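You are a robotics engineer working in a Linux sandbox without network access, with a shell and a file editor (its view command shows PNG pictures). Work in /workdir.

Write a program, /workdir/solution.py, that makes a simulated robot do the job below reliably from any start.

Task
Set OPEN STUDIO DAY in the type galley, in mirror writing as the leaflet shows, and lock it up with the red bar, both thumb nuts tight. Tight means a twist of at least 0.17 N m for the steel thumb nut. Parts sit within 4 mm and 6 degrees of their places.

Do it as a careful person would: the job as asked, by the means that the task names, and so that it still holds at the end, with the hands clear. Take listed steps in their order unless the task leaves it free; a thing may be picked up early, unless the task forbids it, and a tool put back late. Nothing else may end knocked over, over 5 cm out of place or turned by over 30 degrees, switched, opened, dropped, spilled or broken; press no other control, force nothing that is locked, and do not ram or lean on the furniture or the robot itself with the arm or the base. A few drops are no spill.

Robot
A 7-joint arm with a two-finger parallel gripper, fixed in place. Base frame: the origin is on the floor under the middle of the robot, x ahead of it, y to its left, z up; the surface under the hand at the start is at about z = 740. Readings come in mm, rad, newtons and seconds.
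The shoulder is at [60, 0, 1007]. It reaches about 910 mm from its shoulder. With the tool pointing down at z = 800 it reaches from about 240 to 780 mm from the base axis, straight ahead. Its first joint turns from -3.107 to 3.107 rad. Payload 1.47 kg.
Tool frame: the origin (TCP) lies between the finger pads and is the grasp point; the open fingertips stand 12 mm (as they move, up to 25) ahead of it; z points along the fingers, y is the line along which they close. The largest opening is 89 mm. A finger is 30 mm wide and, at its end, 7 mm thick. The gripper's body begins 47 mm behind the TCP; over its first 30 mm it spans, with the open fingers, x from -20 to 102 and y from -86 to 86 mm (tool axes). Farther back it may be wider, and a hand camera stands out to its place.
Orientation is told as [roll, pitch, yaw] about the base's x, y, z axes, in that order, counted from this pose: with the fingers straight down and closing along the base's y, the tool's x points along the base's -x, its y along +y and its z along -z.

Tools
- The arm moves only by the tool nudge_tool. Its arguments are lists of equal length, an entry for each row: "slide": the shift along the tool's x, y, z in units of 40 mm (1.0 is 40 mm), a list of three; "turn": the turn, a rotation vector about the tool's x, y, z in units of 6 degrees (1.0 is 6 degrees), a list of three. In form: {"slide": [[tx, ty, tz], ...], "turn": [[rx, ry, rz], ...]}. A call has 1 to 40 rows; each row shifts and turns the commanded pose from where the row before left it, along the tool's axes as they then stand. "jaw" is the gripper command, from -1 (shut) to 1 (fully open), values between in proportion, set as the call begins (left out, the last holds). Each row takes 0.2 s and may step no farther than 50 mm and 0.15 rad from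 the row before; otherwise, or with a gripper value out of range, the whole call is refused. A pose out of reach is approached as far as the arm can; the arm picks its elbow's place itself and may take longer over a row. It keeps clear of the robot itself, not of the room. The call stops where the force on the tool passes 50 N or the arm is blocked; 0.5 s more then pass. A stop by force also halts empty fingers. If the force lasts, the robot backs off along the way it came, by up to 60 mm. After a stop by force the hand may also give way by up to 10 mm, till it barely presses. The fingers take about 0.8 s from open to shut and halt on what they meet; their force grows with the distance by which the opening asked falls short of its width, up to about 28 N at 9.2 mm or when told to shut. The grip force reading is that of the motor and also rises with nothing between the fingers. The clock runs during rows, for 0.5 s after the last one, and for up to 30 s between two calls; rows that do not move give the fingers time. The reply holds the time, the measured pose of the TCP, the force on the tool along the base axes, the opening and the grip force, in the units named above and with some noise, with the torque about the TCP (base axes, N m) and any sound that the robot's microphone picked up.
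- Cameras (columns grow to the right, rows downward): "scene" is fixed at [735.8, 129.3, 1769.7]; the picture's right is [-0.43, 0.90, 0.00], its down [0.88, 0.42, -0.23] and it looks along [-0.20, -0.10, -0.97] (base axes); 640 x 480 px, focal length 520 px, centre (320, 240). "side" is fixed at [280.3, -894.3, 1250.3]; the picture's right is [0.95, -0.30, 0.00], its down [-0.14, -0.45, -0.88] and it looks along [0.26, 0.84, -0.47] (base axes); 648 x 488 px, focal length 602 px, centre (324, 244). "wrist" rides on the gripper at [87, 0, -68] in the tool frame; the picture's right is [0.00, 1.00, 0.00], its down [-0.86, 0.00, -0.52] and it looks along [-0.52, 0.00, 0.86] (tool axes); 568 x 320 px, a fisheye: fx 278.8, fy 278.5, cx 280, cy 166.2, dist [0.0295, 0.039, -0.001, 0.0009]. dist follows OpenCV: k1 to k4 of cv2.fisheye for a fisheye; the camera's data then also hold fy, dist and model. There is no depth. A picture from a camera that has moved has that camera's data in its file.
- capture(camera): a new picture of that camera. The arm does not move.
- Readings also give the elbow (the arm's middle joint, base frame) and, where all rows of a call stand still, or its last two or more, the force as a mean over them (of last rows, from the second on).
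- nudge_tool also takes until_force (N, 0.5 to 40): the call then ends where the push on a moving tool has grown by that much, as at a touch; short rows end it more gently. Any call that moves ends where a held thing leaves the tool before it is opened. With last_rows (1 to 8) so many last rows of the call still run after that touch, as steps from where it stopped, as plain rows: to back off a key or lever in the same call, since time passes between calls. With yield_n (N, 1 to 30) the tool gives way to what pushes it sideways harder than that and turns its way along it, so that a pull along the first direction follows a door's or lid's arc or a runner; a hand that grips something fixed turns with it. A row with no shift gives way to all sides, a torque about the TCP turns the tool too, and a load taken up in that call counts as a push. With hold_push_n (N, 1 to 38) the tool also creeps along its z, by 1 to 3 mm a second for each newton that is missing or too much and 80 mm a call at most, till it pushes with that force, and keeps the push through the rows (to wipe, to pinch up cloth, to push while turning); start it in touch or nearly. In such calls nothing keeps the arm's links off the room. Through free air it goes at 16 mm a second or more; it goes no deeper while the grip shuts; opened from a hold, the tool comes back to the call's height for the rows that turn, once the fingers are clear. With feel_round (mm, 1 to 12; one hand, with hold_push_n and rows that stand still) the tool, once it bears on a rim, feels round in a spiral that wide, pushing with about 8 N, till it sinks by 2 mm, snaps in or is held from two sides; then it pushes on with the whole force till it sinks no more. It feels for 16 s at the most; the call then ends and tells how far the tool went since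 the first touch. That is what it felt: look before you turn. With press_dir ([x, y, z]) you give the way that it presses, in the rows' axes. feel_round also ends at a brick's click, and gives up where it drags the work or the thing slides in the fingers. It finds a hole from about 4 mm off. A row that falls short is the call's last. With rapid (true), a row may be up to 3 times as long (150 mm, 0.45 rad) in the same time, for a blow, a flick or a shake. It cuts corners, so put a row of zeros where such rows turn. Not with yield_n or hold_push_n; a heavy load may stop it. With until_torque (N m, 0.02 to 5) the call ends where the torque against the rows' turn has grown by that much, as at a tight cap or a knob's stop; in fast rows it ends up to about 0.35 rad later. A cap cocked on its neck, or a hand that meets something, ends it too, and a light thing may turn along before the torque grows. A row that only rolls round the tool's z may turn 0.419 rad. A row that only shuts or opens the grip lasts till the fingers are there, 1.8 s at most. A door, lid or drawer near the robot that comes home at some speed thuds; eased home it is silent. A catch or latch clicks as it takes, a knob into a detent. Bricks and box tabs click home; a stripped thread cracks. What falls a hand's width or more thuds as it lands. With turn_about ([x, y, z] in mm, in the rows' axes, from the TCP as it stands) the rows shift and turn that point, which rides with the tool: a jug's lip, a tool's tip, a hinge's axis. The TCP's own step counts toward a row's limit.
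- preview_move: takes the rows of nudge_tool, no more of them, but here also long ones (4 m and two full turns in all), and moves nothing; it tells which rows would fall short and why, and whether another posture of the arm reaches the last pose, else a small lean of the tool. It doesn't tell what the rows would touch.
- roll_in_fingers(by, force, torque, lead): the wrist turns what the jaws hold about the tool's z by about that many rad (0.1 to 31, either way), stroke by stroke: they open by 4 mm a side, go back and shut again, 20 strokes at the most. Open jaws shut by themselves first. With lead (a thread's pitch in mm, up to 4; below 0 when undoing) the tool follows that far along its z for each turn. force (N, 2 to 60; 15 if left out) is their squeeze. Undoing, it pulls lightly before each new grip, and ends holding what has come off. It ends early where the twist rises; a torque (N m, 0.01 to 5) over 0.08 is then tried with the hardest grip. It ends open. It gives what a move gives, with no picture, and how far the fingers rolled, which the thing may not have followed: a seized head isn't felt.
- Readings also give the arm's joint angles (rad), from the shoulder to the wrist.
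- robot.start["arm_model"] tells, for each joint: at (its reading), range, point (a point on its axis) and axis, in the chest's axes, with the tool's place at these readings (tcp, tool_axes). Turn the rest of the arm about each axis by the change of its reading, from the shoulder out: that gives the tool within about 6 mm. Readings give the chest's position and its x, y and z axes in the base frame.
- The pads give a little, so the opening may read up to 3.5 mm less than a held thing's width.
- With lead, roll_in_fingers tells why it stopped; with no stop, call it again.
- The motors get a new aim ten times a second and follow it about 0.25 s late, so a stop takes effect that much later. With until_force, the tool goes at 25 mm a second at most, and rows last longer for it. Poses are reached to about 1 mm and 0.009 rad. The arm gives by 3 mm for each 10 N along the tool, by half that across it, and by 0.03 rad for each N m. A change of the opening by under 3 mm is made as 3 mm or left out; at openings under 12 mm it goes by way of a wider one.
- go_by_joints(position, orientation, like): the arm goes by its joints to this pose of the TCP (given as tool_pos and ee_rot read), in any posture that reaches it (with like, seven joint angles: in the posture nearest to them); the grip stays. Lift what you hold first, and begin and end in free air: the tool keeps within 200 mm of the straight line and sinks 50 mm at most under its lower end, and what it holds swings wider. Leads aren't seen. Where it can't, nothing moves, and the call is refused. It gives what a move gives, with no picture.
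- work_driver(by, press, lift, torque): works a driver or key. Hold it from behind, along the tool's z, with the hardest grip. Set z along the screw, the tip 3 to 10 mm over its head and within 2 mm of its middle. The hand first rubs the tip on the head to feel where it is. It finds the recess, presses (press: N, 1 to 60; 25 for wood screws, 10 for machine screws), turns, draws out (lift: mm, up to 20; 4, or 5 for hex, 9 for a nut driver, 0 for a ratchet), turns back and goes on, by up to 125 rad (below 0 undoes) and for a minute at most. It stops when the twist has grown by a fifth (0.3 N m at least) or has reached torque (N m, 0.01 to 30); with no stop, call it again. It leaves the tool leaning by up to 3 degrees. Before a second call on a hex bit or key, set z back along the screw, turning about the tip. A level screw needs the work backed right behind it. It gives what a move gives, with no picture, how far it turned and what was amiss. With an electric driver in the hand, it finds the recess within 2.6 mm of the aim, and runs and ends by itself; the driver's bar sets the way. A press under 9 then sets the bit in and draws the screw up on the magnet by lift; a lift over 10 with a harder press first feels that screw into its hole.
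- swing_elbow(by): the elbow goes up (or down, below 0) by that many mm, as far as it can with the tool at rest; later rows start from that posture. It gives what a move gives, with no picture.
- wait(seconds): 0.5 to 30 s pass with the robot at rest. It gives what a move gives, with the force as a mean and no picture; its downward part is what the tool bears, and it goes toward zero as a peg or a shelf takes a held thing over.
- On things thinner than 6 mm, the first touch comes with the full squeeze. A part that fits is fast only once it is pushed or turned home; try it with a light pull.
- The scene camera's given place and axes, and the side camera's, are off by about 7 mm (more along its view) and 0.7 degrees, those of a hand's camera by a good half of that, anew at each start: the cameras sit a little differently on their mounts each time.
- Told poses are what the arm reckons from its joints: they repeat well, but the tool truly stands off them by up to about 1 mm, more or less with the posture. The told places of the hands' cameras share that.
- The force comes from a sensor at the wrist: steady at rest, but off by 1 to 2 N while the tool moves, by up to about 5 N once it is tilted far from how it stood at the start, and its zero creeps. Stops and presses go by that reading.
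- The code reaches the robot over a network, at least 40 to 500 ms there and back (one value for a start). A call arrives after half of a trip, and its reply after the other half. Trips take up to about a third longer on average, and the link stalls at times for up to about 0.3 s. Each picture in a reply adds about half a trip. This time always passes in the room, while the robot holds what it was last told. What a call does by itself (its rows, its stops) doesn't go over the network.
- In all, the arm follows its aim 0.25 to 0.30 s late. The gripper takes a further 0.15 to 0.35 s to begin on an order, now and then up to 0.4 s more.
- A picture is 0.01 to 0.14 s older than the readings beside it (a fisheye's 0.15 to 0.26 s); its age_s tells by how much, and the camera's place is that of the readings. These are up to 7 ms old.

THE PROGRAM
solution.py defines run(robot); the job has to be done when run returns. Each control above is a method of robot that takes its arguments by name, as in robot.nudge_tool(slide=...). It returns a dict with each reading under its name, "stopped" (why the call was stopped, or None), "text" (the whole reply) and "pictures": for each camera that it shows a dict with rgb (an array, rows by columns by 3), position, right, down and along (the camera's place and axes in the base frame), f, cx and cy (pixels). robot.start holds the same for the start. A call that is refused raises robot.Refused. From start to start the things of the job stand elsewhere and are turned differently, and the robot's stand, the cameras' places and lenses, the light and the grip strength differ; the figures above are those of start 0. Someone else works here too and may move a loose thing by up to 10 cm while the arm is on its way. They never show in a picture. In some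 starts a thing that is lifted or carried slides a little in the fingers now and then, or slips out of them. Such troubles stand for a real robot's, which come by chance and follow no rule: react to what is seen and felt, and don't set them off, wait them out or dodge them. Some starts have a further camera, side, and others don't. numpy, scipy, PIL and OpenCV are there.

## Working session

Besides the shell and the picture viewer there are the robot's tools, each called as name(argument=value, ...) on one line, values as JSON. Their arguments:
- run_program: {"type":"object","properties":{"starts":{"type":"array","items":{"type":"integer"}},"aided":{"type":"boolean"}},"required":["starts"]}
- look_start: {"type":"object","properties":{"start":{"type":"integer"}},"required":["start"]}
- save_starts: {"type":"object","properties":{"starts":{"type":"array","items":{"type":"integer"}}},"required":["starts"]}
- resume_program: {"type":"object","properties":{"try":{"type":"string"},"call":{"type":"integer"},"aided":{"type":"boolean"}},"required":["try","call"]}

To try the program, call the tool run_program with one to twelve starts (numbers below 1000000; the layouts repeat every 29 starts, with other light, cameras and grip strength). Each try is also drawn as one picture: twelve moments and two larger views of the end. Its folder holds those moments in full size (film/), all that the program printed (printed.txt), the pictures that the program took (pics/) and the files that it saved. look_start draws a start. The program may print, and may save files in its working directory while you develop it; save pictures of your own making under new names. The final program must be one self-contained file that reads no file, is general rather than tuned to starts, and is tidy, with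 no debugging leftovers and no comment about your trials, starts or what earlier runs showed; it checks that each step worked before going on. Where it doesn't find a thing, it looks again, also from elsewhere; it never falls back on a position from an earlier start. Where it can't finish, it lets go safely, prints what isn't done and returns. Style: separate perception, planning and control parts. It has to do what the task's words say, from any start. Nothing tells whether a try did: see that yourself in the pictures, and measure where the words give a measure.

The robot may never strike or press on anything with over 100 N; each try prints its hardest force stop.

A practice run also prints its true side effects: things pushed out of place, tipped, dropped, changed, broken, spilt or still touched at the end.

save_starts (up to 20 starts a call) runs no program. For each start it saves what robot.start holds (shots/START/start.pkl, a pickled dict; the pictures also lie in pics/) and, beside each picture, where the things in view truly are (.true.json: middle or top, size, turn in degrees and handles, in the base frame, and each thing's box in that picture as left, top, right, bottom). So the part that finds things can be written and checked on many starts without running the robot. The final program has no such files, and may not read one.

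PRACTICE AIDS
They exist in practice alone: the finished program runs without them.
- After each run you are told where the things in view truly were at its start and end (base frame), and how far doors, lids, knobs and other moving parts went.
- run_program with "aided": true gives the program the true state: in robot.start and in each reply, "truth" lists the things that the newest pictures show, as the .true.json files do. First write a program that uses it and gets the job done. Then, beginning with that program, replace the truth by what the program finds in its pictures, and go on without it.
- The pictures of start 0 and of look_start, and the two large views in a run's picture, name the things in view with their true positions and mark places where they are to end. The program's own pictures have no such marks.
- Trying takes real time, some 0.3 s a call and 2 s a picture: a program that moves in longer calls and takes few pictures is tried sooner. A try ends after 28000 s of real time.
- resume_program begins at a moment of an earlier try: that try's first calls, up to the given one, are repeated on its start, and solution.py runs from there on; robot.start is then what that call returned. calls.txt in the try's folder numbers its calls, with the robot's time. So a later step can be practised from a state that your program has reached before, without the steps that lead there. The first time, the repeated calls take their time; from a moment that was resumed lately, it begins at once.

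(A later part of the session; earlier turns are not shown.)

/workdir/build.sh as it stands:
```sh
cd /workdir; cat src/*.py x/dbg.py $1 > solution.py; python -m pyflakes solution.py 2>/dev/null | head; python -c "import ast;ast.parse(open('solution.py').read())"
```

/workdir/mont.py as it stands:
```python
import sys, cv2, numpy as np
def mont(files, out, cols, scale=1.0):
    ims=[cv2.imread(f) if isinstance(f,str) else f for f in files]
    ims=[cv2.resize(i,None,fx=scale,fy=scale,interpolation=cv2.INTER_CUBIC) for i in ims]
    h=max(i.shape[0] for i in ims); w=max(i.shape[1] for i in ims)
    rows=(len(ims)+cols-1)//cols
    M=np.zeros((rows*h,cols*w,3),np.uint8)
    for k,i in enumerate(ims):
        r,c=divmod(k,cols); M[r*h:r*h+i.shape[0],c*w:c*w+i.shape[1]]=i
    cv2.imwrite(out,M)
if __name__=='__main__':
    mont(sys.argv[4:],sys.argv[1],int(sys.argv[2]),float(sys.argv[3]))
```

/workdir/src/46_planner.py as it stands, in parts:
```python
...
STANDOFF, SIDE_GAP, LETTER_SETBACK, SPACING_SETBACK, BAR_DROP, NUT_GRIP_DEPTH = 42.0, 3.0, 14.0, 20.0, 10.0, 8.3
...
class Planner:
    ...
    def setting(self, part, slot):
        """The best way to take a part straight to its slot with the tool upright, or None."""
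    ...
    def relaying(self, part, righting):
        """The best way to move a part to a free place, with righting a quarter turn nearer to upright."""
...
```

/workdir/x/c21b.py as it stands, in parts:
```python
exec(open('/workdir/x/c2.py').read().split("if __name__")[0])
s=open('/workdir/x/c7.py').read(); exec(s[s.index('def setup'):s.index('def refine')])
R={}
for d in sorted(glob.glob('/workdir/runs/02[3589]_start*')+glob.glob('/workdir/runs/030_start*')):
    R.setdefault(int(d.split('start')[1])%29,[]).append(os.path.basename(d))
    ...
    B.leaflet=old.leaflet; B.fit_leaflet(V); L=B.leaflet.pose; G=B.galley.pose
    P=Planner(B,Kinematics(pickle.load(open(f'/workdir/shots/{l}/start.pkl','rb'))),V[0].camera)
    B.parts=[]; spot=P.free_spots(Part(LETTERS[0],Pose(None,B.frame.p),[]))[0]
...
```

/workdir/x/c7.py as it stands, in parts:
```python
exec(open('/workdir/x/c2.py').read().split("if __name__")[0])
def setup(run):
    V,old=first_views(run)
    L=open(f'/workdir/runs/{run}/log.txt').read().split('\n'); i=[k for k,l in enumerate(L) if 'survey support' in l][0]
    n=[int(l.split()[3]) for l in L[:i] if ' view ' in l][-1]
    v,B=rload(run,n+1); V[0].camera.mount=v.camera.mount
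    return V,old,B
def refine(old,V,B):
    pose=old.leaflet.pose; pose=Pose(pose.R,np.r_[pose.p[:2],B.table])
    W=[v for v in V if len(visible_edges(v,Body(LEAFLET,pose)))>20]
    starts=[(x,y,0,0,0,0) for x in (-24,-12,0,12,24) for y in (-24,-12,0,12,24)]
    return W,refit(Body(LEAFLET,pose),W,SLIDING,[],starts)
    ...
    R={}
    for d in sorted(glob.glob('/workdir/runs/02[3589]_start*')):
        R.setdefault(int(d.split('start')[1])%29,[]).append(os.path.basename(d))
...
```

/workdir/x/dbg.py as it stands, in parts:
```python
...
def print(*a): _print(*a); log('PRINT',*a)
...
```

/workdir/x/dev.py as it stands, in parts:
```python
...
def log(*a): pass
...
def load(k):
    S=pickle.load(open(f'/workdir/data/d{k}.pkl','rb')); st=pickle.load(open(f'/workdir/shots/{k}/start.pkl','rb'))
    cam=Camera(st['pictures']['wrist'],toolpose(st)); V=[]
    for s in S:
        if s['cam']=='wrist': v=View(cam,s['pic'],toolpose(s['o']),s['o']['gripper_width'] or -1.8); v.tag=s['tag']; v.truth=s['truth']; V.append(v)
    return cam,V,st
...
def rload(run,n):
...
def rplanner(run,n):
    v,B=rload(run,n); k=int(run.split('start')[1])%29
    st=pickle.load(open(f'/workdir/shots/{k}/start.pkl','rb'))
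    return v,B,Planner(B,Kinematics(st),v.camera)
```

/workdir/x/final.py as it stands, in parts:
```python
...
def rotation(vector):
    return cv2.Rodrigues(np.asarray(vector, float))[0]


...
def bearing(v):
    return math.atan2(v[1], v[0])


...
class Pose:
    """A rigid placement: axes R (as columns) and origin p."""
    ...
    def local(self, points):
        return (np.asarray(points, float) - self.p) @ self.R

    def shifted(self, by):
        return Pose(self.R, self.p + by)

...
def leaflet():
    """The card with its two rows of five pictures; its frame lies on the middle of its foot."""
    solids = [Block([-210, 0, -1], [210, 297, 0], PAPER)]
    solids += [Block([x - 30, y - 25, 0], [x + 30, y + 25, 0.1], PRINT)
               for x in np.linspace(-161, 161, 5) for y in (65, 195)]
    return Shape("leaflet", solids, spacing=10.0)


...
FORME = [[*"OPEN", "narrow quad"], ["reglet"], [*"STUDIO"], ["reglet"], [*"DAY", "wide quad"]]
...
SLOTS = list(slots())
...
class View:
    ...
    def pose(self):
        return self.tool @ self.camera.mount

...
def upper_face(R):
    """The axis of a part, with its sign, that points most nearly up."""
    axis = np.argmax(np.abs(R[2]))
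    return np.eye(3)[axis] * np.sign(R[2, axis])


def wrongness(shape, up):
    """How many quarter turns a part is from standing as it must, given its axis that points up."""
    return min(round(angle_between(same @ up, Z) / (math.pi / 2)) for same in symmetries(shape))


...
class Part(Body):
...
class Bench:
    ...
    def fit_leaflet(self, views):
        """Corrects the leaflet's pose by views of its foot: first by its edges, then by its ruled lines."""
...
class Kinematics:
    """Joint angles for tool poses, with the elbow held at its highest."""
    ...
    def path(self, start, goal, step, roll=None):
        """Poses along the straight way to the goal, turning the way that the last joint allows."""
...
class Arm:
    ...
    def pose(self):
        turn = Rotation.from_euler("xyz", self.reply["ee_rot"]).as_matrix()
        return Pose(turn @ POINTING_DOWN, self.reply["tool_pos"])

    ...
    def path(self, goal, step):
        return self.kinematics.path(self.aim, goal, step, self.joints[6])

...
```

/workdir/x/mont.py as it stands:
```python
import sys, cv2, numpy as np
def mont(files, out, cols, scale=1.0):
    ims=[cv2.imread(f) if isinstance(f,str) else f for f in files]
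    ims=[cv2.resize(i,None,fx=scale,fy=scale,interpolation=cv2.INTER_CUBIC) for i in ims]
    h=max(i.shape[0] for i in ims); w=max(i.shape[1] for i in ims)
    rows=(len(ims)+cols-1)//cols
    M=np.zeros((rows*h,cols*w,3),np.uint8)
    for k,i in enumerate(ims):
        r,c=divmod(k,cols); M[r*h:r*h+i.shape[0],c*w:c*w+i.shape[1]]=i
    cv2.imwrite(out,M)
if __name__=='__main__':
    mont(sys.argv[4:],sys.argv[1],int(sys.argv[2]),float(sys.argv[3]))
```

View /workdir/x/o.png

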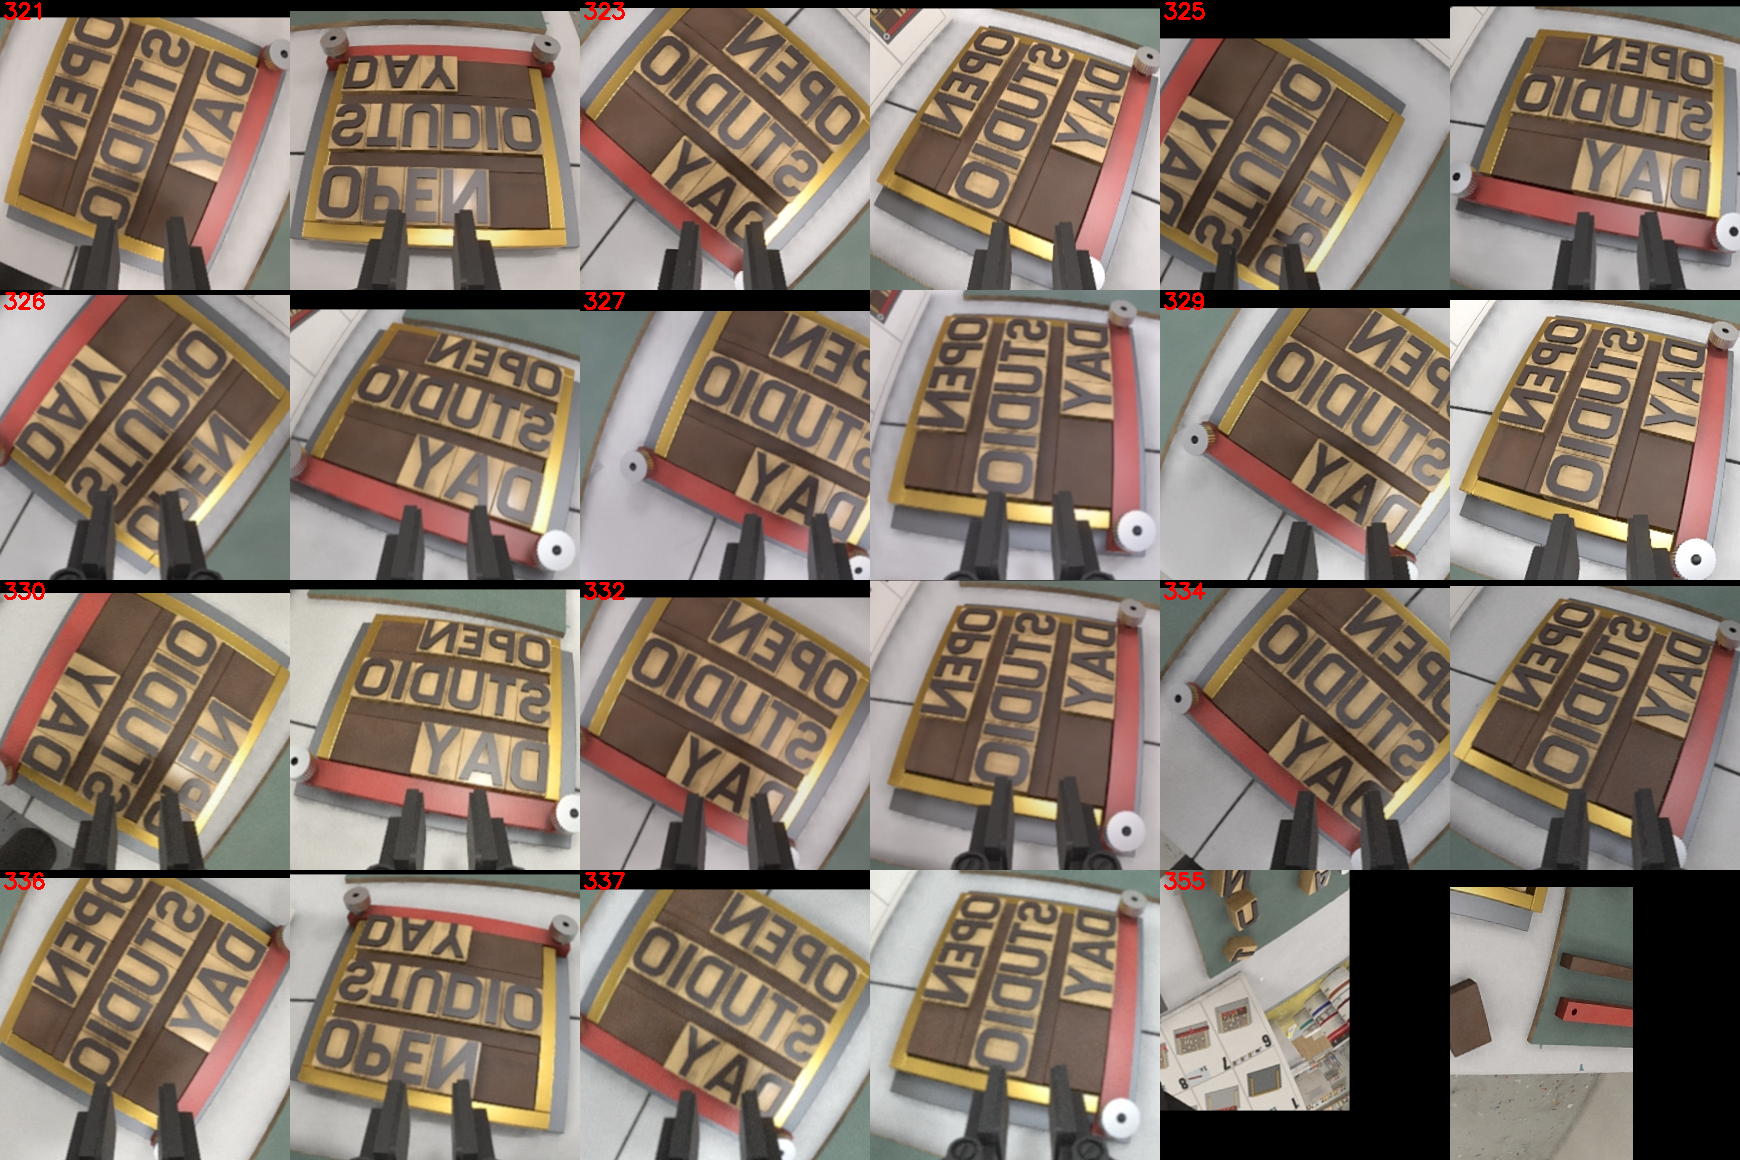

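```bash
cd /workdir && cat x/dbg.py; bash build.sh; python - <<'E'
import cv2
im=cv2.imread('runs/042_start355/film.png'); print(im.shape)
cv2.imwrite('x/o.png',cv2.resize(im,None,fx=0.6,fy=0.6,interpolation=cv2.INTER_AREA))
E
```

```text
# ---- development only
import pickle, time, traceback
np.set_printoptions(precision=2,suppress=True,linewidth=220)
def _f(x):
    if isinstance(x,(float,np.floating)): return f'{x:.3f}' if abs(x)<0.2 else f'{x:.2f}'
    if isinstance(x,np.ndarray): return '['+' '.join(_f(float(v)) for v in x.ravel())+']'
    if isinstance(x,(tuple,list)): return '('+' '.join(_f(v) for v in x)+')'
    return 'TOUCH' if 'force on the tool changed' in str(x) else str(x)[:70]
_L=open('log.txt','w'); _C=open('moves.txt','w'); _S=dict(n=0,job=None,calls=0,t=time.time())
def log(*a):
    j=_S['job']; _L.write(f"{_S['calls']} {j.arm.reply['clock'] if j else 0:.0f} "+' '.join(_f(x) for x in a)+'\n'); _L.flush()
_print=print
def print(*a): _print(*a); log('PRINT',*a)
class _Robot:
    def __init__(s,r): s.r=r; s.start=r.start; s.Refused=r.Refused; s.last=None
    def __getattr__(s,n):
        def f(**k):
            _S['calls']+=1
            try: o=getattr(s.r,n)(**k)
            except s.Refused as e: _S['calls']-=1; log('REFUSED',n,str(e)[:70],str(e)[70:140]); raise
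            if n=='capture': s.last=o
            else:
                j=_S['job']; g=j and j.bench.galley
                _C.write(f"{_S['calls']} {o['clock']:.0f} R{time.time()-_S['t']:.0f} {n[:5]} {_f(np.array(o['tool_pos']))} g{_f(g.pose.local(o['tool_pos'])) if g else ''} r{_f(np.array(o['ee_rot']))} f{_f(np.array(o['force']))} t{_f(np.array(o['wrist_torque']))} w{o['gripper_width']} j{_f(np.array(o['joint angles']))} n{len(k.get('slide',[]))} {[q for q in o if q.startswith('stopped in')] or ''}\n"); _C.flush()
            if o.get('stopped') and 'force on the tool changed' not in o['stopped']: log('STOP',n,o['stopped'][:70],o['stopped'][70:140],o['stopped'][140:])
            for key in o:
                if key not in _KEYS and not key.startswith(('joints allow','stopped in row')): log('KEY',key,o[key])
            return o
        return f
_KEYS={'stopped','clock','tool_pos','ee_rot','force','mean force','wrist_torque','gripper_width','grip_force','joint angles','elbow','chest position','chest axes','fingers rolled','strokes','text','pictures','truth','taken'}
def _state():
    j=_S['job']; B=j.bench; t=lambda b:(b.name,b.pose.R,b.pose.p)
    return dict(parts=[(*t(p),p.flat,SLOTS.index(p.slot) if p.slot else None) for p in B.parts],galley=B.galley and t(B.galley),leaflet=B.leaflet and t(B.leaflet),mats=[t(m) for m in B.mats],
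        table=B.table,frame=B.frame and (B.frame.R,B.frame.p),mount=(j.scout.camera.mount.R,j.scout.camera.mount.p),calls=_S['calls'])
_look=Scout.look
def look(s):
    v=_look(s); o=s.robot.last; _S['n']+=1; pic=dict(o['pictures']['wrist']); pic['rgb']=cv2.imencode('.png',pic['rgb'])[1]
    pickle.dump(dict(pic=pic,tool=(v.tool.R,v.tool.p),opening=v.opening,balance=s.camera.balance,truth=o.get('truth'),state=_state()),open(f"v{_S['n']:03d}.pkl",'wb')); log('view',_S['n']); return v
Scout.look=look
_work=Job.work
def work(s):
    B=s.bench; log('SURVEY table',B.table,'mount',s.scout.camera.mount.p,'missing',dict(B.missing),'real',time.time()-_S['t'])
    _work(s)
    log('END',[(p.name[:2],B.offset(p)[0][:2]) for p in B.set_parts],[p.name for p in B.parts if not p.slot])
Job.work=work
_init=Job.__init__
def init(s,r): _init(s,r); _S['job']=s
Job.__init__=init
_run=run
def run(robot):
    try: _run(_Robot(robot))
    except Exception: log('CRASH'); _L.write(traceback.format_exc()); _L.flush(); _print(traceback.format_exc()[-600:])
    log('DONE real',time.time()-_S['t'],'cpu',time.process_time())
(1000, 1280, 3)
```

run_program(starts=[355], aided=true)

```text
start 355: the program ran to its end; ended at 1731 s after 783 calls; force stops 0; side effects: none; picture: runs/043_start355/film.png
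truly, at the start (base frame, mm): type galley middle [651.0, -62.0, 753.0], turned 176.0 degrees; wood letter o sort middle [718.0, 217.0, 761.0], turned 6.0 degrees; wood letter p sort middle [419.0, 362.0, 759.0], turned 60.0 degrees; wood letter e sort middle [667.0, 383.0, 761.0], turned 96.0 degrees; wood letter n sort middle [529.0, 156.0, 761.0], turned -106.0 degrees; narrow spacing quad middle [618.0, -232.0, 757.0], turned -87.0 degrees; wood reglet middle [468.0, 158.0, 757.0], turned -80.0 degrees; wood letter s sort middle [555.0, 284.0, 761.0], turned 76.0 degrees; wood letter t sort middle [674.0, 155.0, 761.0], turned 141.0 degrees; wood letter u sort middle [597.0, 164.0, 761.0], turned 94.0 degrees; wood letter d sort middle [481.0, 271.0, 761.0], turned 105.0 degrees; wood letter i sort middle [725.0, -419.0, 761.0], turned 19.0 degrees; wood letter o sort middle [733.0, -221.0, 761.0], turned -25.0 degrees; wood reglet middle [517.0, -269.0, 757.0], turned 90.0 degrees; wood letter d sort middle [694.0, -293.0, 761.0], turned -87.0 degrees; wood letter a sort middle [618.0, 278.0, 761.0], turned -94.0 degrees
truly, at the end (base frame, mm): type galley middle [650.0, -63.0, 753.0], turned 176.0 degrees; wood letter o sort middle [582.0, -120.0, 758.0], turned -4.0 degrees; wood letter p sort middle [612.0, -122.0, 758.0], turned 176.0 degrees; wood letter e sort middle [637.0, -124.0, 758.0], turned 176.0 degrees; wood letter n sort middle [665.0, -126.0, 758.0], turned 176.0 degrees; narrow spacing quad middle [703.0, -129.0, 754.0], turned -4.0 degrees; wood reglet middle [648.0, -99.0, 754.0], turned 176.0 degrees; wood letter s sort middle [584.0, -68.0, 758.0], turned 176.0 degrees; wood letter t sort middle [611.0, -70.0, 758.0], turned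 176.0 degrees; wood letter u sort middle [638.0, -71.0, 758.0], turned 176.0 degrees; wood letter d sort middle [667.0, -73.0, 758.0], turned 176.0 degrees; wood letter i sort middle [689.0, -75.0, 758.0], turned -4.0 degrees; wood letter o sort middle [712.0, -77.0, 758.0], turned -4.0 degrees; wood reglet middle [652.0, -46.0, 754.0], turned 176.0 degrees; wood letter d sort middle [588.0, -15.0, 758.0], turned 176.0 degrees; wood letter a sort middle [620.0, -17.0, 758.0], turned 176.0 degrees
Setback: the D slipped out.
Setback: the O is not where it was.
Setback: the nut slipped out.
The forme is set and locked up.
```

```bash
cd /workdir && cp x/final_v4.py solution.py; python - <<'E'
import json,glob,numpy as np
for f in sorted(glob.glob('runs/042_start355/pics/*wrist.json'))[:60]:
    w=json.load(open(f)); p=np.array(w['position']); a=np.array(w['along']); t=(p[2]-750)/-a[2]
    print(f[-14:-11],p.round(),(p+a*t).round()[:2])
E
grep -v view runs/043_start355/log.txt | head -50; sed -n 200,420p src/36_bench.py
```

```text
000 [ 348.   42. 1135.] [580.  42.]
005 [ 622.  -50. 1228.] [489. -48.]
009 [ 529. -459.  992.] [ 447. -432.]
011 [ 530. -252.  992.] [ 445. -239.]
013 [530. -45. 992.] [444. -45.]
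016 [529. 162. 991.] [443. 147.]
018 [526. 368. 992.] [445. 341.]
020 [691. 356. 995.] [645. 341.]
023 [692. 156. 995.] [645. 148.]
025 [693. -45. 995.] [644. -44.]
027 [ 694. -245.  996.] [ 646. -237.]
030 [ 693. -446.  996.] [ 648. -430.]
034 [808. 225. 891.] [724. 217.]
043 [ 677. -114.  876.] [ 601. -109.]
054 [ 676. -114.  890.] [ 592. -108.]
058 [425. 379. 923.] [421. 327.]
060 [470. 335. 913.] [380. 374.]
063 [373. 270. 887.] [428. 416.]
069 [324. 283. 864.] [419. 356.]
078 [ 710. -115.  878.] [ 633. -110.]
087 [ 707. -115.  891.] [ 622. -109.]
091 [558. 373. 878.] [670. 383.]
099 [462. 108. 839.] [463.  31.]
107 [489.   4. 983.] [418.   2.]
109 [331.  57. 935.] [522. -26.]
112 [544.   5. 970.] [411.   3.]
115 [550.   8. 880.] [470.   8.]
122 [550.   7. 851.] [488.   7.]
130 [488.   4. 982.] [417.   3.]
132 [330.  56. 935.] [523. -27.]
135 [544.   5. 969.] [412.   3.]
138 [550.   7. 880.] [470.   7.]
145 [549.   7. 850.] [488.   7.]
153 [488.   4. 982.] [417.   3.]
155 [330.  56. 935.] [523. -27.]
157 [543.   5. 969.] [410.   2.]
161 [550.   7. 881.] [470.   7.]
168 [550.   8. 850.] [488.   7.]
176 [488.   4. 982.] [417.   2.]
178 [330.  55. 936.] [522. -26.]
181 [543.   5. 970.] [411.   3.]
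184 [549.   7. 881.] [470.   7.]
191 [548.   7. 851.] [488.   7.]
198 [487.   3. 983.] [417.   2.]
200 [330.  56. 935.] [522. -27.]
203 [543.   4. 969.] [411.   3.]
206 [550.   7. 880.] [471.   6.]
212 [549.   7. 851.] [488.   7.]
220 [488.   4. 983.] [418.   2.]
222 [332.  57. 936.] [522. -27.]
224 [544.   6. 970.] [412.   3.]
228 [549.   8. 880.] [470.   8.]
234 [550.   8. 851.] [488.   8.]
241 [487.   4. 983.] [417.   2.]
247 [330.  56. 935.] [522. -28.]
249 [542.   4. 969.] [409.   2.]
252 [549.   7. 881.] [470.   8.]
259 [549.   7. 852.] [487.   7.]
266 [489.   5. 983.] [419.   3.]
268 [330.  56. 935.] [523. -28.]
25 31 leaflet [780.94 -55.06 740.00] [784.25 -54.99 740.18] 0.53 337.50
25 31 ruling 0.68 -13 -4
25 31 survey support 0.77 740.38 [0.60 0.000 -0.90]
25 31 SURVEY table 740.38 mount [87.89 -3.63 -68.13] missing {} real 88.91
25 31 == slot 0 O [716.94 217.80 760.88] 0.95
28 67 confirm O True 0.74 101.50 0.76 1562.34 (0.67 0.002)
31 73 gripped O 40.00 40.00 [0.010 0.21 0.35] [-2.85 -0.56 21.62]
35 79 held O 0.65 slid 0.65 74.50 [0.117 -0.000 -0.111] [0.000 -0.012 0.001]
35 79 galley 0.70 134.00 [-0.79 -0.69] 0.009
35 79 room 3.31 3.31
38 86 packed [65.44 49.34 13.90] [0.70 -0.20 -0.100] None
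40 88 down O 0.007 [2.12 0.43 0.007] 3.00 TOUCH
43 92 galley 0.79 169.00 [0.83 0.67] 0.009
43 92 confirm O True 0.75 101.50 0.74 1550.72 (1.51 0.011)
43 92 set O [-0.68 -13.71 0.000] 0.011
50 105 == slot 1 P [419.20 362.27 759.97] 2.31
55 120 confirm P False 0.60 85.50 0.59 1380.84 (0.152 0.005)
58 126 gripped P 40.00 40.00 [0.090 -0.36 0.120] [-5.66 -0.46 23.41]
62 137 held P 0.68 slid 0.69 59.50 [0.003 -0.000 -0.48] [-0.000 0.006 0.001]
62 137 galley 0.73 133.00 [-0.119 -0.170] 0.000
62 137 room 3.21 3.21
65 144 packed [34.13 48.60 14.87] [1.60 0.20 0.100] None
67 146 down P 0.89 [4.16 -0.104 0.89] 3.00 TOUCH
70 150 galley 0.80 168.00 [0.057 0.039] 0.002
70 150 confirm O True 0.74 76.50 0.60 986.74 (2.17 0.001)
70 150 confirm P True 0.87 84.50 0.84 890.05 (0.43 0.017)
70 150 set P [0.90 -14.17 0.000] 0.017
70 150 == slot 2 E [665.85 383.38 760.88] 2.07
73 155 confirm E True 0.75 85.50 0.34 1305.54 (1.80 0.011)
76 161 gripped E 40.00 40.00 [0.030 0.070 -0.060] [-9.18 0.034 20.62]
80 168 held E 0.65 slid 0.72 63.50 [0.32 -0.000 2.65] [0.000 0.037 0.001]
80 168 galley 0.69 199.00 [0.107 -0.005] 0.003
80 168 room 4.30 4.30
83 176 packed [9.87 49.53 14.77] [2.10 -0.70 0.000] None
85 178 down E -0.30 [2.48 0.51 -0.30] 3.00 TOUCH
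88 181 galley 0.73 232.50 [-0.085 0.014] 0.001
88 181 confirm O True 0.67 72.50 0.59 818.31 (0.33 0.004)
88 181 confirm P True 0.84 59.50 0.65 195.47 (0.41 0.012)
88 181 confirm E True 0.87 83.50 0.81 804.43 (0.55 0.004)
88 181 set E [-0.102 -13.76 0.000] 0.004
88 181 == slot 3 N [528.48 156.20 760.88] 0.98
91 186 confirm N True 0.74 103.50 0.68 1596.47 (0.57 0.002)
94 192 gripped N 40.00 40.00 [-0.22 0.120 0.050] [3.17 -0.43 20.72]
98 198 held N 0.68 slid 0.68 75.50 [0.017 -0.000 0.35] [-0.000 -0.006 -0.001]
98 198 galley 0.66 234.50 [0.046 -0.068] 0.000
98 198 room 3.42 3.42
101 205 packed [-19.25 49.03 14.04] [0.000 0.100 -0.50] None
103 207 down N -0.26 [2.76 -0.071 -0.26] 3.00 TOUCH
106 210 galley 0.70 253.00 [-0.121 0.25] 0.001
106 210 confirm O True 0.62 70.50 0.59 794.87 (0.71 0.010)
    def track_galley(self, views):
        """Follows small shifts of the galley. False if it is not where it was, None if the views miss it."""
        galley = fit(Body(GALLEY, self.galley.pose), views, SLIDING, (6, 3, 2, 1.5), self.parts)
        support, count = edge_support(galley, views, self.parts)
        log("galley", support, count, self.galley.pose.local(galley.pose.p)[:2], self.galley.pose.distance(galley.pose)[1])
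        if count < 25:
            return None
        if support > 0.35:
            self._move_galley(galley.pose)
        return bool(support > 0.35)

    def calibrate(self, camera, views, reaches):
        """Brings the camera's mount, the table's height and all poses into agreement."""
        bodies = [self.galley, *self.parts]
        calibrate(camera, bodies, views, reaches)
        rises = [part.pose.p[2] - rest_height(part.shape, part.pose.R) - self.ground(part.pose.p)
                 for part in self.parts if part.flat]
        rise = np.median([self.galley.pose.p[2] - BED_THICKNESS - self.table, *rises])
        self.table += rise
        self.frame = self.frame.shifted(Z * rise)
        pose = self.galley.pose
        level = Pose(rotation(Z * bearing(pose.R[:, 0])), np.r_[pose.p[:2], self.table + BED_THICKNESS])
        self.galley = fit(Body(GALLEY, level), views, SLIDING, (2, 1.5), self.parts)
        self.mats = [self._fit_mat(mat.pose.shifted(Z * rise), views) for mat in self.mats]
        for part in self.parts:
            self._settle(part)

    # ---- the parts

    def find_parts(self, views, place, half):
        """Searches the square round a place for the parts that are missing."""
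        for shapes, size, least in FAMILIES:
            tried = []
            while any(shape.name in self.missing for shape in shapes):
                unexplained = unexplained_pixels(views, self.things)
                patch = Patch(views, unexplained, np.r_[place[:2], self.table + 17], half, 2.5)
                spots = [spot for spot in patch.spots(shapes[0].material, size, least)
                         if self._on_bench(spot) and all(length(spot - old) > 8 for old in tried)]
                if not spots or len(tried) > 40:
                    break
                for spot in spots[:16]:
                    covered = any(np.all(np.abs(part.pose.local(spot)) < part.shape.high + 3) for part in self.parts)
                    part = None if covered else self._read(shapes, spot, views, unexplained, [self.galley])
                    if part is None or length(part.pose.p - spot) < part.shape.radius:
                        tried.append(spot)
                    if part:
                        self.parts.append(part)
                        unexplained = unexplained_pixels(views, self.things)
                self._share_names(shapes)

    def find_perched_parts(self, views, place, half):
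        """Searches for missing parts on top of known ones that lie near the place, or that the views bear out least."""
        def trust(part):
            support, _ = edge_support(part, best_views(views, part.pose.p, 3, 20), self.things)
            return support + min(room_round([place], [part])[0], 50) / 250

        unexplained = unexplained_pixels(views, [self.galley, self.leaflet])
        beneath = sorted((part for part in self.parts if length(part.pose.p - place) < half), key=trust)[:5]
        spots = [part.pose(X * x) + Z * 18 for part in beneath
                 for x in spaced(part.shape.low[0], part.shape.high[0], 45)]
        spots = [spot for i, spot in enumerate(spots) if all(length(spot - other) > 25 for other in spots[:i])]
        for name in self.missing:
            found = [self._read([SHAPES[name]], spot, views, unexplained, self.things, 30) for spot in spots]
            found = [part for part in filter(None, found)
                     if part.readings[name].edges > 0.48 and part.readings[name].score > 400]
            log("perched", name, [(part.pose.p, part.readings[name].edges, part.readings[name].score) for part in found])
            if found:
                self.parts.append(replace(max(found, key=lambda part: part.readings[name].score), inspected=True))

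    def _on_bench(self, spot):
        return -70 < self.inland(spot) < 560 and abs(self.frame.local(spot)[1]) < 880

    def _levels(self, place, supports):
        """The heights at which something may lie near a place: on the ground or on one of some things."""
        points = place + np.vstack([ring(8) * 20, ring(4) * 8])
        levels, above = list(np.unique(self.ground(points))), points + Z * 200
        for body in supports:
            depth, _ = body.shape.trace(body.pose.local(above), np.tile(-body.pose.R[2], (len(points), 1)))
            top = above[0, 2] - depth.min()
            if self.table < top < self.table + 50 and all(abs(top - level) > 5 for level in levels):
                levels.append(top)
        return levels

    def _read(self, shapes, place, views, unexplained, supports, reach=None):
        """The part that best explains a spot, with how well each of the shapes would."""
        radius = max(shape.radius for shape in shapes)
        views = best_views(views, place, 4, min(radius, 30))
        if len(views) < 2:
            return None
        patch = Patch(views, unexplained, place, 2.7 * radius + 15 + (reach or 0), 1.0 if radius < 25 else 1.5)
        levels, guesses, runners_up = self._levels(place, supports), [], []
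        for shape in shapes:
            R = np.repeat(lies(shape), len(levels), 0)
            p = np.array([[*place[:2], level + rest_height(shape, axes)] for axes in lies(shape) for level in levels])
            stride = 1 if shape is NUT else 2 + (shape.radius > 60)
            best, *rest = patch.search(shape, R, p, max(reach or 12, shape.radius ** 2 / 100), stride, 16)
            guesses.append(best)
            runners_up += rest
        readings = {}

        def weigh(bodies):
            for body in bodies:
                reading = self._judge(fit(body, views, FREE, (4, 3, 2, 2), self.things), views, unexplained)
                if body.name not in readings or reading.score > readings[body.name].score:
                    readings[body.name] = reading
            return max(readings.values(), key=lambda reading: reading.score)

        guesses += sorted(runners_up, key=lambda guess: -guess[0])[:15 if NUT in shapes else 7]
        best = weigh(body for _, body in guesses)
        if best.edges > 0.25:
            rivals = [twin for shape in shapes for twin in twins(best.body, shape)]
            best = weigh(sorted(rivals, key=lambda twin: -colour_support(twin, views[:2], unexplained)[0])[:8])
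        return Part(best.body.shape, best.body.pose, views, readings) if best.sound else None

    def _judge(self, body, views, unexplained):
        colour, area = colour_support(body, views, unexplained)
        edges, count = edge_support(body, views, self.things)
        lift = body.pose.p[2] - rest_height(body.shape, body.pose.R) - self.table
        core = Body(block("core", np.maximum(body.shape.size - 14, 1), PLAIN), Pose())
        possible = -4 < lift < 42 and clearance([core], [body.pose], self.parts)[0] > 0
        coloured = colour > np.clip(0.65 - edges, 0.03, 0.2) * area
        enough = edges > 0.45 if body.shape is NUT else edges > 0.35 and coloured
        score = (colour + (edges - 0.3) * 8 * count * body.shape.spacing) / len(views)
        return Reading(body, score if possible else min(score, 0), edges, possible and enough and count > 25)

    def _share_names(self, shapes):
        """Gives each loose part of a family the name that suits it, no name more often than it is in stock."""
        names = collections.Counter(name for name in STOCK if SHAPES[name] in shapes)
        names = list((names - collections.Counter(part.name for part in self.parts if part.slot)).elements())
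        loose = [part for part in self.parts if part.shape in shapes and not part.slot]
        scores = [[part.readings[name].score if name in part.readings else -1e6 for name in names] for part in loose]
        named = dict(zip(*linear_sum_assignment(-np.reshape(scores, (len(loose), len(names))))))
        for index, part in enumerate(loose):
            if index not in named or names[named[index]] not in part.readings:
                self.parts.remove(part)
                continue
            body = part.readings[names[named[index]]].body
            if body.shape is not part.shape:
                part.shape, part.pose = body.shape, body.pose
            self._settle(part)

    def _settle(self, part):
        """If a part all but lies flat on the ground under it, fits it as doing so."""
        shape, pose = part.shape, part.pose
        tilt = rotation_between(pose.R @ upper_face(pose.R), Z)
        level = Pose(tilt @ pose.R, np.r_[pose.p[:2], self.ground(pose.p) + rest_height(shape, tilt @ pose.R)])
        rises = (part.corners - level(shape.corners))[:, 2]
        part.flat = rises.min() > -5.0 and rises.max() < 3.0
        if part.flat:
            part.pose = level
            fit(part, part.views, SLIDING, (3, 2), self.things)

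    # ---- keeping track

    def confirm(self, part, views):
        """Fits a part to fresh views. False if it is not about where it was, None if they do not tell."""
        others = [thing for thing in self.things if thing is not part]
        along = np.r_[part.pose.R[:, 0], 0, 0, 0]
        starts = [along * by for by in (range(-48, 49, 6) if part.shape.radius > 60 and not part.slot else [0])]
        if part.flat:
            pose, edges, count = refit(part, views, SLIDING, others, starts)
        else:
            pose = refit(part, [*views, *part.views], FREE, others, starts)[0]
            edges, count = edge_support(Body(part.shape, pose), views, others)
        unexplained = unexplained_pixels(views, self._near(part, others))
        colour, area = colour_support(Body(part.shape, pose), views, unexplained)
        log("confirm", part.name, part.flat, edges, count, colour / area, area, part.pose.distance(pose))
        hemmed_in = part.slot and edges < 0.42 and colour > 0.6 * area
        if count < 20 or hemmed_in:
            return None
        discoloured = part.shape is not NUT and area > 100 and colour < np.clip(0.65 - edges, 0, 0.15) * area
        if discoloured or edges < (0.3 if part.slot else 0.42):
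            return False
        if part.shape is NUT:
            pose = Pose(rotation_between(part.pose.R[:, 2], pose.R[:, 2]) @ part.pose.R, pose.p)
        part.pose = pose
        return True

    @staticmethod
    def _near(part, bodies):
        return [body for body in bodies if body.shape is not LEAFLET and body.shape is not GALLEY
                and length(body.pose.p - part.pose.p) < body.shape.radius + part.shape.radius + 15]

    def review(self, views, parts):
        """Brings those of some parts that the views show up to date, and forgets those that are gone."""
        for part in [part for part in parts if not self.is_enclosed(part)]:
            near = [view for view in best_views(views, part.pose.p, 3, min(part.shape.radius, 30))
                    if length(view.pose.p - part.pose.p) < 380]
            if near and self.confirm(part, near) is False:
                self.parts.remove(part)
            elif part.home and self.offset(part)[0][1] < -3.5:
                part.home = False

    def is_enclosed(self, part):
        """Whether a set part is held fast by one of a later line."""
        return bool(part.slot) and any(other.home and other.slot.line > part.slot.line for other in self.parts)

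    def read_again(self, part, views):
        """Reads a part anew from near views; it is forgotten if they do not show it."""
        self.parts.remove(part)
        shapes = next(shapes for shapes, _, _ in FAMILIES if part.shape in shapes)
        found = self._read(shapes, part.pose.p, views, unexplained_pixels(views, self.things), [self.galley])
        if found:
            self.parts.append(found)
            self._share_names(shapes)

    def held_pose(self, part, view):
        """Where a picture shows a part that should be between the fingers; None if it does not.

        One picture tells little about distance, so the part counts as having slid only on clear evidence.
        """
        x, y, z = view.tool.R.T
        none, others = np.zeros(3), [thing for thing in self.things if thing is not part]
        freedom = np.array([[*x, *none], [*z, *none], [*none, *y], [*none, *z]]).T
        firmness = 1 / np.array([0.5, 3.0, 0.06, 0.01]) ** 2
        pose, edges, count = refit(part, [view], freedom, others, anchor=(part.pose, 10 * firmness))
        tilt = 3 / part.shape.radius
        small = itertools.product([0], (0, 3, 6), (0, -tilt, tilt), [0])
        large = itertools.product((0, -5, 5, -10, 10), (0, -4, 4, 8), np.arange(-3, 4) * 1.5 * tilt, [0])
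        for slides, hold in ((small, 2.0), (large, 0.02)):
            starts = [freedom @ slide for slide in slides]
```

```bash
cd /workdir && grep -n -A8 "def spin_choices\|def symmetries\|def spins" src/*.py; cat > x/c24.py <<'E'
exec(open('/workdir/x/dev.py').read())
n=[int(l.split()[-1]) for l in open('/workdir/runs/043_start355/log.txt') if l.startswith('73 ') and 'view' in l][0]
v,B,P=rplanner('043_start355',n)
E=[p for p in B.parts if p.name=='E'][0]; slot=SLOTS[2]; first=E.pose
t=P.setting(E,slot); print('as it lay',t and t.cost)
L=B.leaflet.pose
for dx,dy in ((0,0),(-3,0),(0,6),(0,12),(-3,12),(0,20)):
    B.leaflet.pose=L.shifted(np.array([dx,dy,0.])); t=P.setting(E,slot); print(' leaflet',B.leaflet.pose.p,t and t.cost)
B.leaflet.pose=L
for i in range(3):
    r=P.relaying(E,0); E.pose=r.goal; t=P.setting(E,slot); print('relaid',r.goal.p,np.degrees(bearing(r.goal.R[:,0])),r.cost,'setting',t and t.cost)
for yaw in (0,5,10,22,45,90,180):
    E.pose=Pose(rotation(Z*math.radians(yaw)),[463,8,752]); t=P.setting(E,slot); print(yaw,t and t.cost)
E
python x/c24.py
```

```text
src/25_things.py:130:def symmetries(shape):
src/25_things.py-131-    """The half turns that leave a part looking the same, the null turn first."""
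src/25_things.py-132-    turns = [np.eye(3), np.diag([-1.0, -1, 1]), np.diag([1.0, -1, -1]), np.diag([-1.0, 1, -1])]
src/25_things.py-133-    if shape in LETTERS:
src/25_things.py-134-        return turns[:2] if shape.name in "OSNI" else turns[:1]
src/25_things.py-135-    return turns[:2] if shape is NUT else turns
src/25_things.py-136-
src/25_things.py-137-
src/25_things.py-138-FULL_OPENING, FINGER_HALF_WIDTH = 89.0, 15.5
--
src/36_bench.py:9:def spins(count, span=math.tau, first=0.0):
src/36_bench.py-10-    return np.array([rotation(Z * (first + span * i / count)) for i in range(count)])
src/36_bench.py-11-
src/36_bench.py-12-
src/36_bench.py-13-@functools.cache
src/36_bench.py-14-def lies(shape):
src/36_bench.py-15-    """The ways that a part may lie, as rotations: flat, leaning on something, or toppled."""
src/36_bench.py-16-    if shape is NUT:
src/36_bench.py-17-        leaning = [spin @ rotation(X * lean) for lean in (0.4, 0.8, 1.2, 1.57, 1.9, 2.7) for spin in spins(18)]
--
src/44_grips.py:28:def spin_choices(shape):
src/44_grips.py-29-    """The turns that make no odds to a part."""
src/44_grips.py-30-    return spins(12) if shape is NUT else symmetries(shape)
src/44_grips.py-31-
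src/44_grips.py-32-
src/44_grips.py-33-def grip_axes(part):
src/44_grips.py-34-    """Tool axes, in the part's frame, that close on two opposite faces and come from above."""
src/44_grips.py-35-    up = part.pose.R[2]
src/44_grips.py-36-    if part.shape is NUT:
as it lay None
 leaflet [780.23 -42.08 740.18] None
 leaflet [777.23 -42.08 740.18] None
 leaflet [780.23 -36.08 740.18] None
 leaflet [780.23 -30.08 740.18] None
 leaflet [777.23 -30.08 740.18] None
 leaflet [780.23 -22.08 740.18] None
relaid [462.31   8.53 751.88] 0.0 0.9090382658574163 setting None
relaid [462.31   8.53 751.88] 0.0 0.5683632519439751 setting None
relaid [462.31   8.53 751.88] 0.0 0.5683632519439751 setting None
0 None
5 None
10 2.4895396060669275
22 1.9445936616093284
45 1.459819969837349
90 1.3806697079972912
180 1.225650919565708
```

```bash
cd /workdir && cat > x/c25.py <<'E'
exec(open('/workdir/x/c2.py').read().split("if __name__")[0])
s=open('/workdir/x/c7.py').read(); exec(s[s.index('def setup'):s.index('def refine')])
R={}
for d in sorted(glob.glob('/workdir/runs/02[3589]_start*')+glob.glob('/workdir/runs/030_start*')):
    R.setdefault(int(d.split('start')[1])%29,[]).append(os.path.basename(d))
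import copy
for l in sorted(R)[int(sys.argv[1])::2]:
    t0=time.time()
    for run in R[l][::-1]:
        try: V,old,B=setup(run); break
        except Exception as e: continue
    B.leaflet=old.leaflet; B.fit_leaflet(V); G=B.galley.pose
    P=Planner(B,Kinematics(pickle.load(open(f'/workdir/shots/{l}/start.pkl','rb'))),V[0].camera)
    loose=[p for p in old.parts]; out=[]
    for i,slot in enumerate(SLOTS):
        done=[Part(s.shape,G@Pose(None,s.place-Y*(LETTER_SETBACK if s.line==slot.line<len(FORME) else 0)),[],{},True,s) for s in SLOTS[:i]]
        c=[p for p in loose if p.shape is slot.shape]
        if not c: out.append(f'{i} missing'); continue
        part=max(c,key=lambda p:B.frame.local(p.pose.p)[1]); B.parts=done+loose
        for k in range(5):
            wrong=wrongness(part.shape,upper_face(part.pose.R))
            r=next(filter(None,(P.relaying(part,q) for q in ([1,0] if wrong else [0]))),None)
            if not r: out.append(f'{i}{part.name}:norelay{k}'); break
            part.pose=r.goal; part.flat=True
            if P.setting(part,slot):
                if k>0 and not (wrong and k<2): out.append(f'{i}{part.name}:{k+1}')
                break
        else: out.append(f'{i}{part.name}:LOOP')
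        loose.remove(part)
    print(l,len(old.parts),out,'%.0fs'%(time.time()-t0),flush=True)
E
(python x/c25.py 0 > x/c25_0.txt 2>&1 &) ; timeout 560 python x/c25.py 1 > x/c25_1.txt 2>&1; sleep 10; cat x/c25_0.txt x/c25_1.txt
```

```text
0 0 ['0 missing', '1 missing', '2 missing', '3 missing', '4 missing', '5 missing', '6 missing', '7 missing', '8 missing', '9 missing', '10 missing', '11 missing', '12 missing', '13 missing', '14 missing', '15 missing', '16 missing', '17 missing', '18 missing', '19 missing'] 2s
2 0 ['0 missing', '1 missing', '2 missing', '3 missing', '4 missing', '5 missing', '6 missing', '7 missing', '8 missing', '9 missing', '10 missing', '11 missing', '12 missing', '13 missing', '14 missing', '15 missing', '16 missing', '17 missing', '18 missing', '19 missing'] 2s
4 0 ['0 missing', '1 missing', '2 missing', '3 missing', '4 missing', '5 missing', '6 missing', '7 missing', '8 missing', '9 missing', '10 missing', '11 missing', '12 missing', '13 missing', '14 missing', '15 missing', '16 missing', '17 missing', '18 missing', '19 missing'] 2s
6 0 ['0 missing', '1 missing', '2 missing', '3 missing', '4 missing', '5 missing', '6 missing', '7 missing', '8 missing', '9 missing', '10 missing', '11 missing', '12 missing', '13 missing', '14 missing', '15 missing', '16 missing', '17 missing', '18 missing', '19 missing'] 2s
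8 0 ['0 missing', '1 missing', '2 missing', '3 missing', '4 missing', '5 missing', '6 missing', '7 missing', '8 missing', '9 missing', '10 missing', '11 missing', '12 missing', '13 missing', '14 missing', '15 missing', '16 missing', '17 missing', '18 missing', '19 missing'] 2s
10 0 ['0 missing', '1 missing', '2 missing', '3 missing', '4 missing', '5 missing', '6 missing', '7 missing', '8 missing', '9 missing', '10 missing', '11 missing', '12 missing', '13 missing', '14 missing', '15 missing', '16 missing', '17 missing', '18 missing', '19 missing'] 3s
12 0 ['0 missing', '1 missing', '2 missing', '3 missing', '4 missing', '5 missing', '6 missing', '7 missing', '8 missing', '9 missing', '10 missing', '11 missing', '12 missing', '13 missing', '14 missing', '15 missing', '16 missing', '17 missing', '18 missing', '19 missing'] 2s
14 0 ['0 missing', '1 missing', '2 missing', '3 missing', '4 missing', '5 missing', '6 missing', '7 missing', '8 missing', '9 missing', '10 missing', '11 missing', '12 missing', '13 missing', '14 missing', '15 missing', '16 missing', '17 missing', '18 missing', '19 missing'] 2s
16 0 ['0 missing', '1 missing', '2 missing', '3 missing', '4 missing', '5 missing', '6 missing', '7 missing', '8 missing', '9 missing', '10 missing', '11 missing', '12 missing', '13 missing', '14 missing', '15 missing', '16 missing', '17 missing', '18 missing', '19 missing'] 2s
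18 0 ['0 missing', '1 missing', '2 missing', '3 missing', '4 missing', '5 missing', '6 missing', '7 missing', '8 missing', '9 missing', '10 missing', '11 missing', '12 missing', '13 missing', '14 missing', '15 missing', '16 missing', '17 missing', '18 missing', '19 missing'] 2s
20 0 ['0 missing', '1 missing', '2 missing', '3 missing', '4 missing', '5 missing', '6 missing', '7 missing', '8 missing', '9 missing', '10 missing', '11 missing', '12 missing', '13 missing', '14 missing', '15 missing', '16 missing', '17 missing', '18 missing', '19 missing'] 2s
22 0 ['0 missing', '1 missing', '2 missing', '3 missing', '4 missing', '5 missing', '6 missing', '7 missing', '8 missing', '9 missing', '10 missing', '11 missing', '12 missing', '13 missing', '14 missing', '15 missing', '16 missing', '17 missing', '18 missing', '19 missing'] 2s
24 0 ['0 missing', '1 missing', '2 missing', '3 missing', '4 missing', '5 missing', '6 missing', '7 missing', '8 missing', '9 missing', '10 missing', '11 missing', '12 missing', '13 missing', '14 missing', '15 missing', '16 missing', '17 missing', '18 missing', '19 missing'] 2s
26 0 ['0 missing', '1 missing', '2 missing', '3 missing', '4 missing', '5 missing', '6 missing', '7 missing', '8 missing', '9 missing', '10 missing', '11 missing', '12 missing', '13 missing', '14 missing', '15 missing', '16 missing', '17 missing', '18 missing', '19 missing'] 2s
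28 0 ['0 missing', '1 missing', '2 missing', '3 missing', '4 missing', '5 missing', '6 missing', '7 missing', '8 missing', '9 missing', '10 missing', '11 missing', '12 missing', '13 missing', '14 missing', '15 missing', '16 missing', '17 missing', '18 missing', '19 missing'] 2s
1 0 ['0 missing', '1 missing', '2 missing', '3 missing', '4 missing', '5 missing', '6 missing', '7 missing', '8 missing', '9 missing', '10 missing', '11 missing', '12 missing', '13 missing', '14 missing', '15 missing', '16 missing', '17 missing', '18 missing', '19 missing'] 2s
3 0 ['0 missing', '1 missing', '2 missing', '3 missing', '4 missing', '5 missing', '6 missing', '7 missing', '8 missing', '9 missing', '10 missing', '11 missing', '12 missing', '13 missing', '14 missing', '15 missing', '16 missing', '17 missing', '18 missing', '19 missing'] 2s
5 0 ['0 missing', '1 missing', '2 missing', '3 missing', '4 missing', '5 missing', '6 missing', '7 missing', '8 missing', '9 missing', '10 missing', '11 missing', '12 missing', '13 missing', '14 missing', '15 missing', '16 missing', '17 missing', '18 missing', '19 missing'] 2s
7 0 ['0 missing', '1 missing', '2 missing', '3 missing', '4 missing', '5 missing', '6 missing', '7 missing', '8 missing', '9 missing', '10 missing', '11 missing', '12 missing', '13 missing', '14 missing', '15 missing', '16 missing', '17 missing', '18 missing', '19 missing'] 2s
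9 0 ['0 missing', '1 missing', '2 missing', '3 missing', '4 missing', '5 missing', '6 missing', '7 missing', '8 missing', '9 missing', '10 missing', '11 missing', '12 missing', '13 missing', '14 missing', '15 missing', '16 missing', '17 missing', '18 missing', '19 missing'] 2s
11 0 ['0 missing', '1 missing', '2 missing', '3 missing', '4 missing', '5 missing', '6 missing', '7 missing', '8 missing', '9 missing', '10 missing', '11 missing', '12 missing', '13 missing', '14 missing', '15 missing', '16 missing', '17 missing', '18 missing', '19 missing'] 3s
13 0 ['0 missing', '1 missing', '2 missing', '3 missing', '4 missing', '5 missing', '6 missing', '7 missing', '8 missing', '9 missing', '10 missing', '11 missing', '12 missing', '13 missing', '14 missing', '15 missing', '16 missing', '17 missing', '18 missing', '19 missing'] 2s
15 0 ['0 missing', '1 missing', '2 missing', '3 missing', '4 missing', '5 missing', '6 missing', '7 missing', '8 missing', '9 missing', '10 missing', '11 missing', '12 missing', '13 missing', '14 missing', '15 missing', '16 missing', '17 missing', '18 missing', '19 missing'] 2s
17 0 ['0 missing', '1 missing', '2 missing', '3 missing', '4 missing', '5 missing', '6 missing', '7 missing', '8 missing', '9 missing', '10 missing', '11 missing', '12 missing', '13 missing', '14 missing', '15 missing', '16 missing', '17 missing', '18 missing', '19 missing'] 2s
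19 0 ['0 missing', '1 missing', '2 missing', '3 missing', '4 missing', '5 missing', '6 missing', '7 missing', '8 missing', '9 missing', '10 missing', '11 missing', '12 missing', '13 missing', '14 missing', '15 missing', '16 missing', '17 missing', '18 missing', '19 missing'] 2s
21 0 ['0 missing', '1 missing', '2 missing', '3 missing', '4 missing', '5 missing', '6 missing', '7 missing', '8 missing', '9 missing', '10 missing', '11 missing', '12 missing', '13 missing', '14 missing', '15 missing', '16 missing', '17 missing', '18 missing', '19 missing'] 2s
23 0 ['0 missing', '1 missing', '2 missing', '3 missing', '4 missing', '5 missing', '6 missing', '7 missing', '8 missing', '9 missing', '10 missing', '11 missing', '12 missing', '13 missing', '14 missing', '15 missing', '16 missing', '17 missing', '18 missing', '19 missing'] 2s
25 0 ['0 missing', '1 missing', '2 missing', '3 missing', '4 missing', '5 missing', '6 missing', '7 missing', '8 missing', '9 missing', '10 missing', '11 missing', '12 missing', '13 missing', '14 missing', '15 missing', '16 missing', '17 missing', '18 missing', '19 missing'] 2s
27 0 ['0 missing', '1 missing', '2 missing', '3 missing', '4 missing', '5 missing', '6 missing', '7 missing', '8 missing', '9 missing', '10 missing', '11 missing', '12 missing', '13 missing', '14 missing', '15 missing', '16 missing', '17 missing', '18 missing', '19 missing'] 2s
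```

```bash
cd /workdir && python - <<'E'
s=open('x/c25.py').read()
s=s.replace("loose=[p for p in old.parts]; out=[]","""n=next(n for n in range(11,40) if rload(run,n)[1].parts and len(rload(run,n)[1].parts)>=20); old=rload(run,n)[1]; old.leaflet=B.leaflet; B=P.bench=old; G=B.galley.pose
    loose=[p for p in old.parts]; out=[]""").replace("out.append(f'{i} missing')","out.append(f'{i}?')")
open('x/c25.py','w').write(s)
E
(python x/c25.py 0 > x/c25_0.txt 2>&1 &) ; timeout 560 python x/c25.py 1 > x/c25_1.txt 2>&1; sleep 10; cat x/c25_0.txt x/c25_1.txt | cut -c1-200
```

```text
0 20 [] 11s
2 20 [] 14s
4 20 [] 14s
6 20 [] 12s
8 20 [] 15s
10 20 [] 10s
12 20 [] 11s
14 20 [] 11s
16 20 [] 13s
18 20 [] 12s
20 20 [] 14s
22 20 [] 13s
24 20 ['5reglet:LOOP'] 12s
26 20 [] 13s
1 20 [] 13s
3 20 [] 10s
5 20 [] 12s
7 20 [] 16s
9 20 [] 12s
11 20 [] 11s
13 20 [] 11s
15 20 ['0O:LOOP', '1P:norelay0', '2E:norelay0', '3N:LOOP'] 22s
17 20 [] 11s
19 20 ['5reglet:LOOP'] 12s
21 20 [] 14s
23 20 [] 13s
25 20 [] 11s
27 20 [] 11s
```

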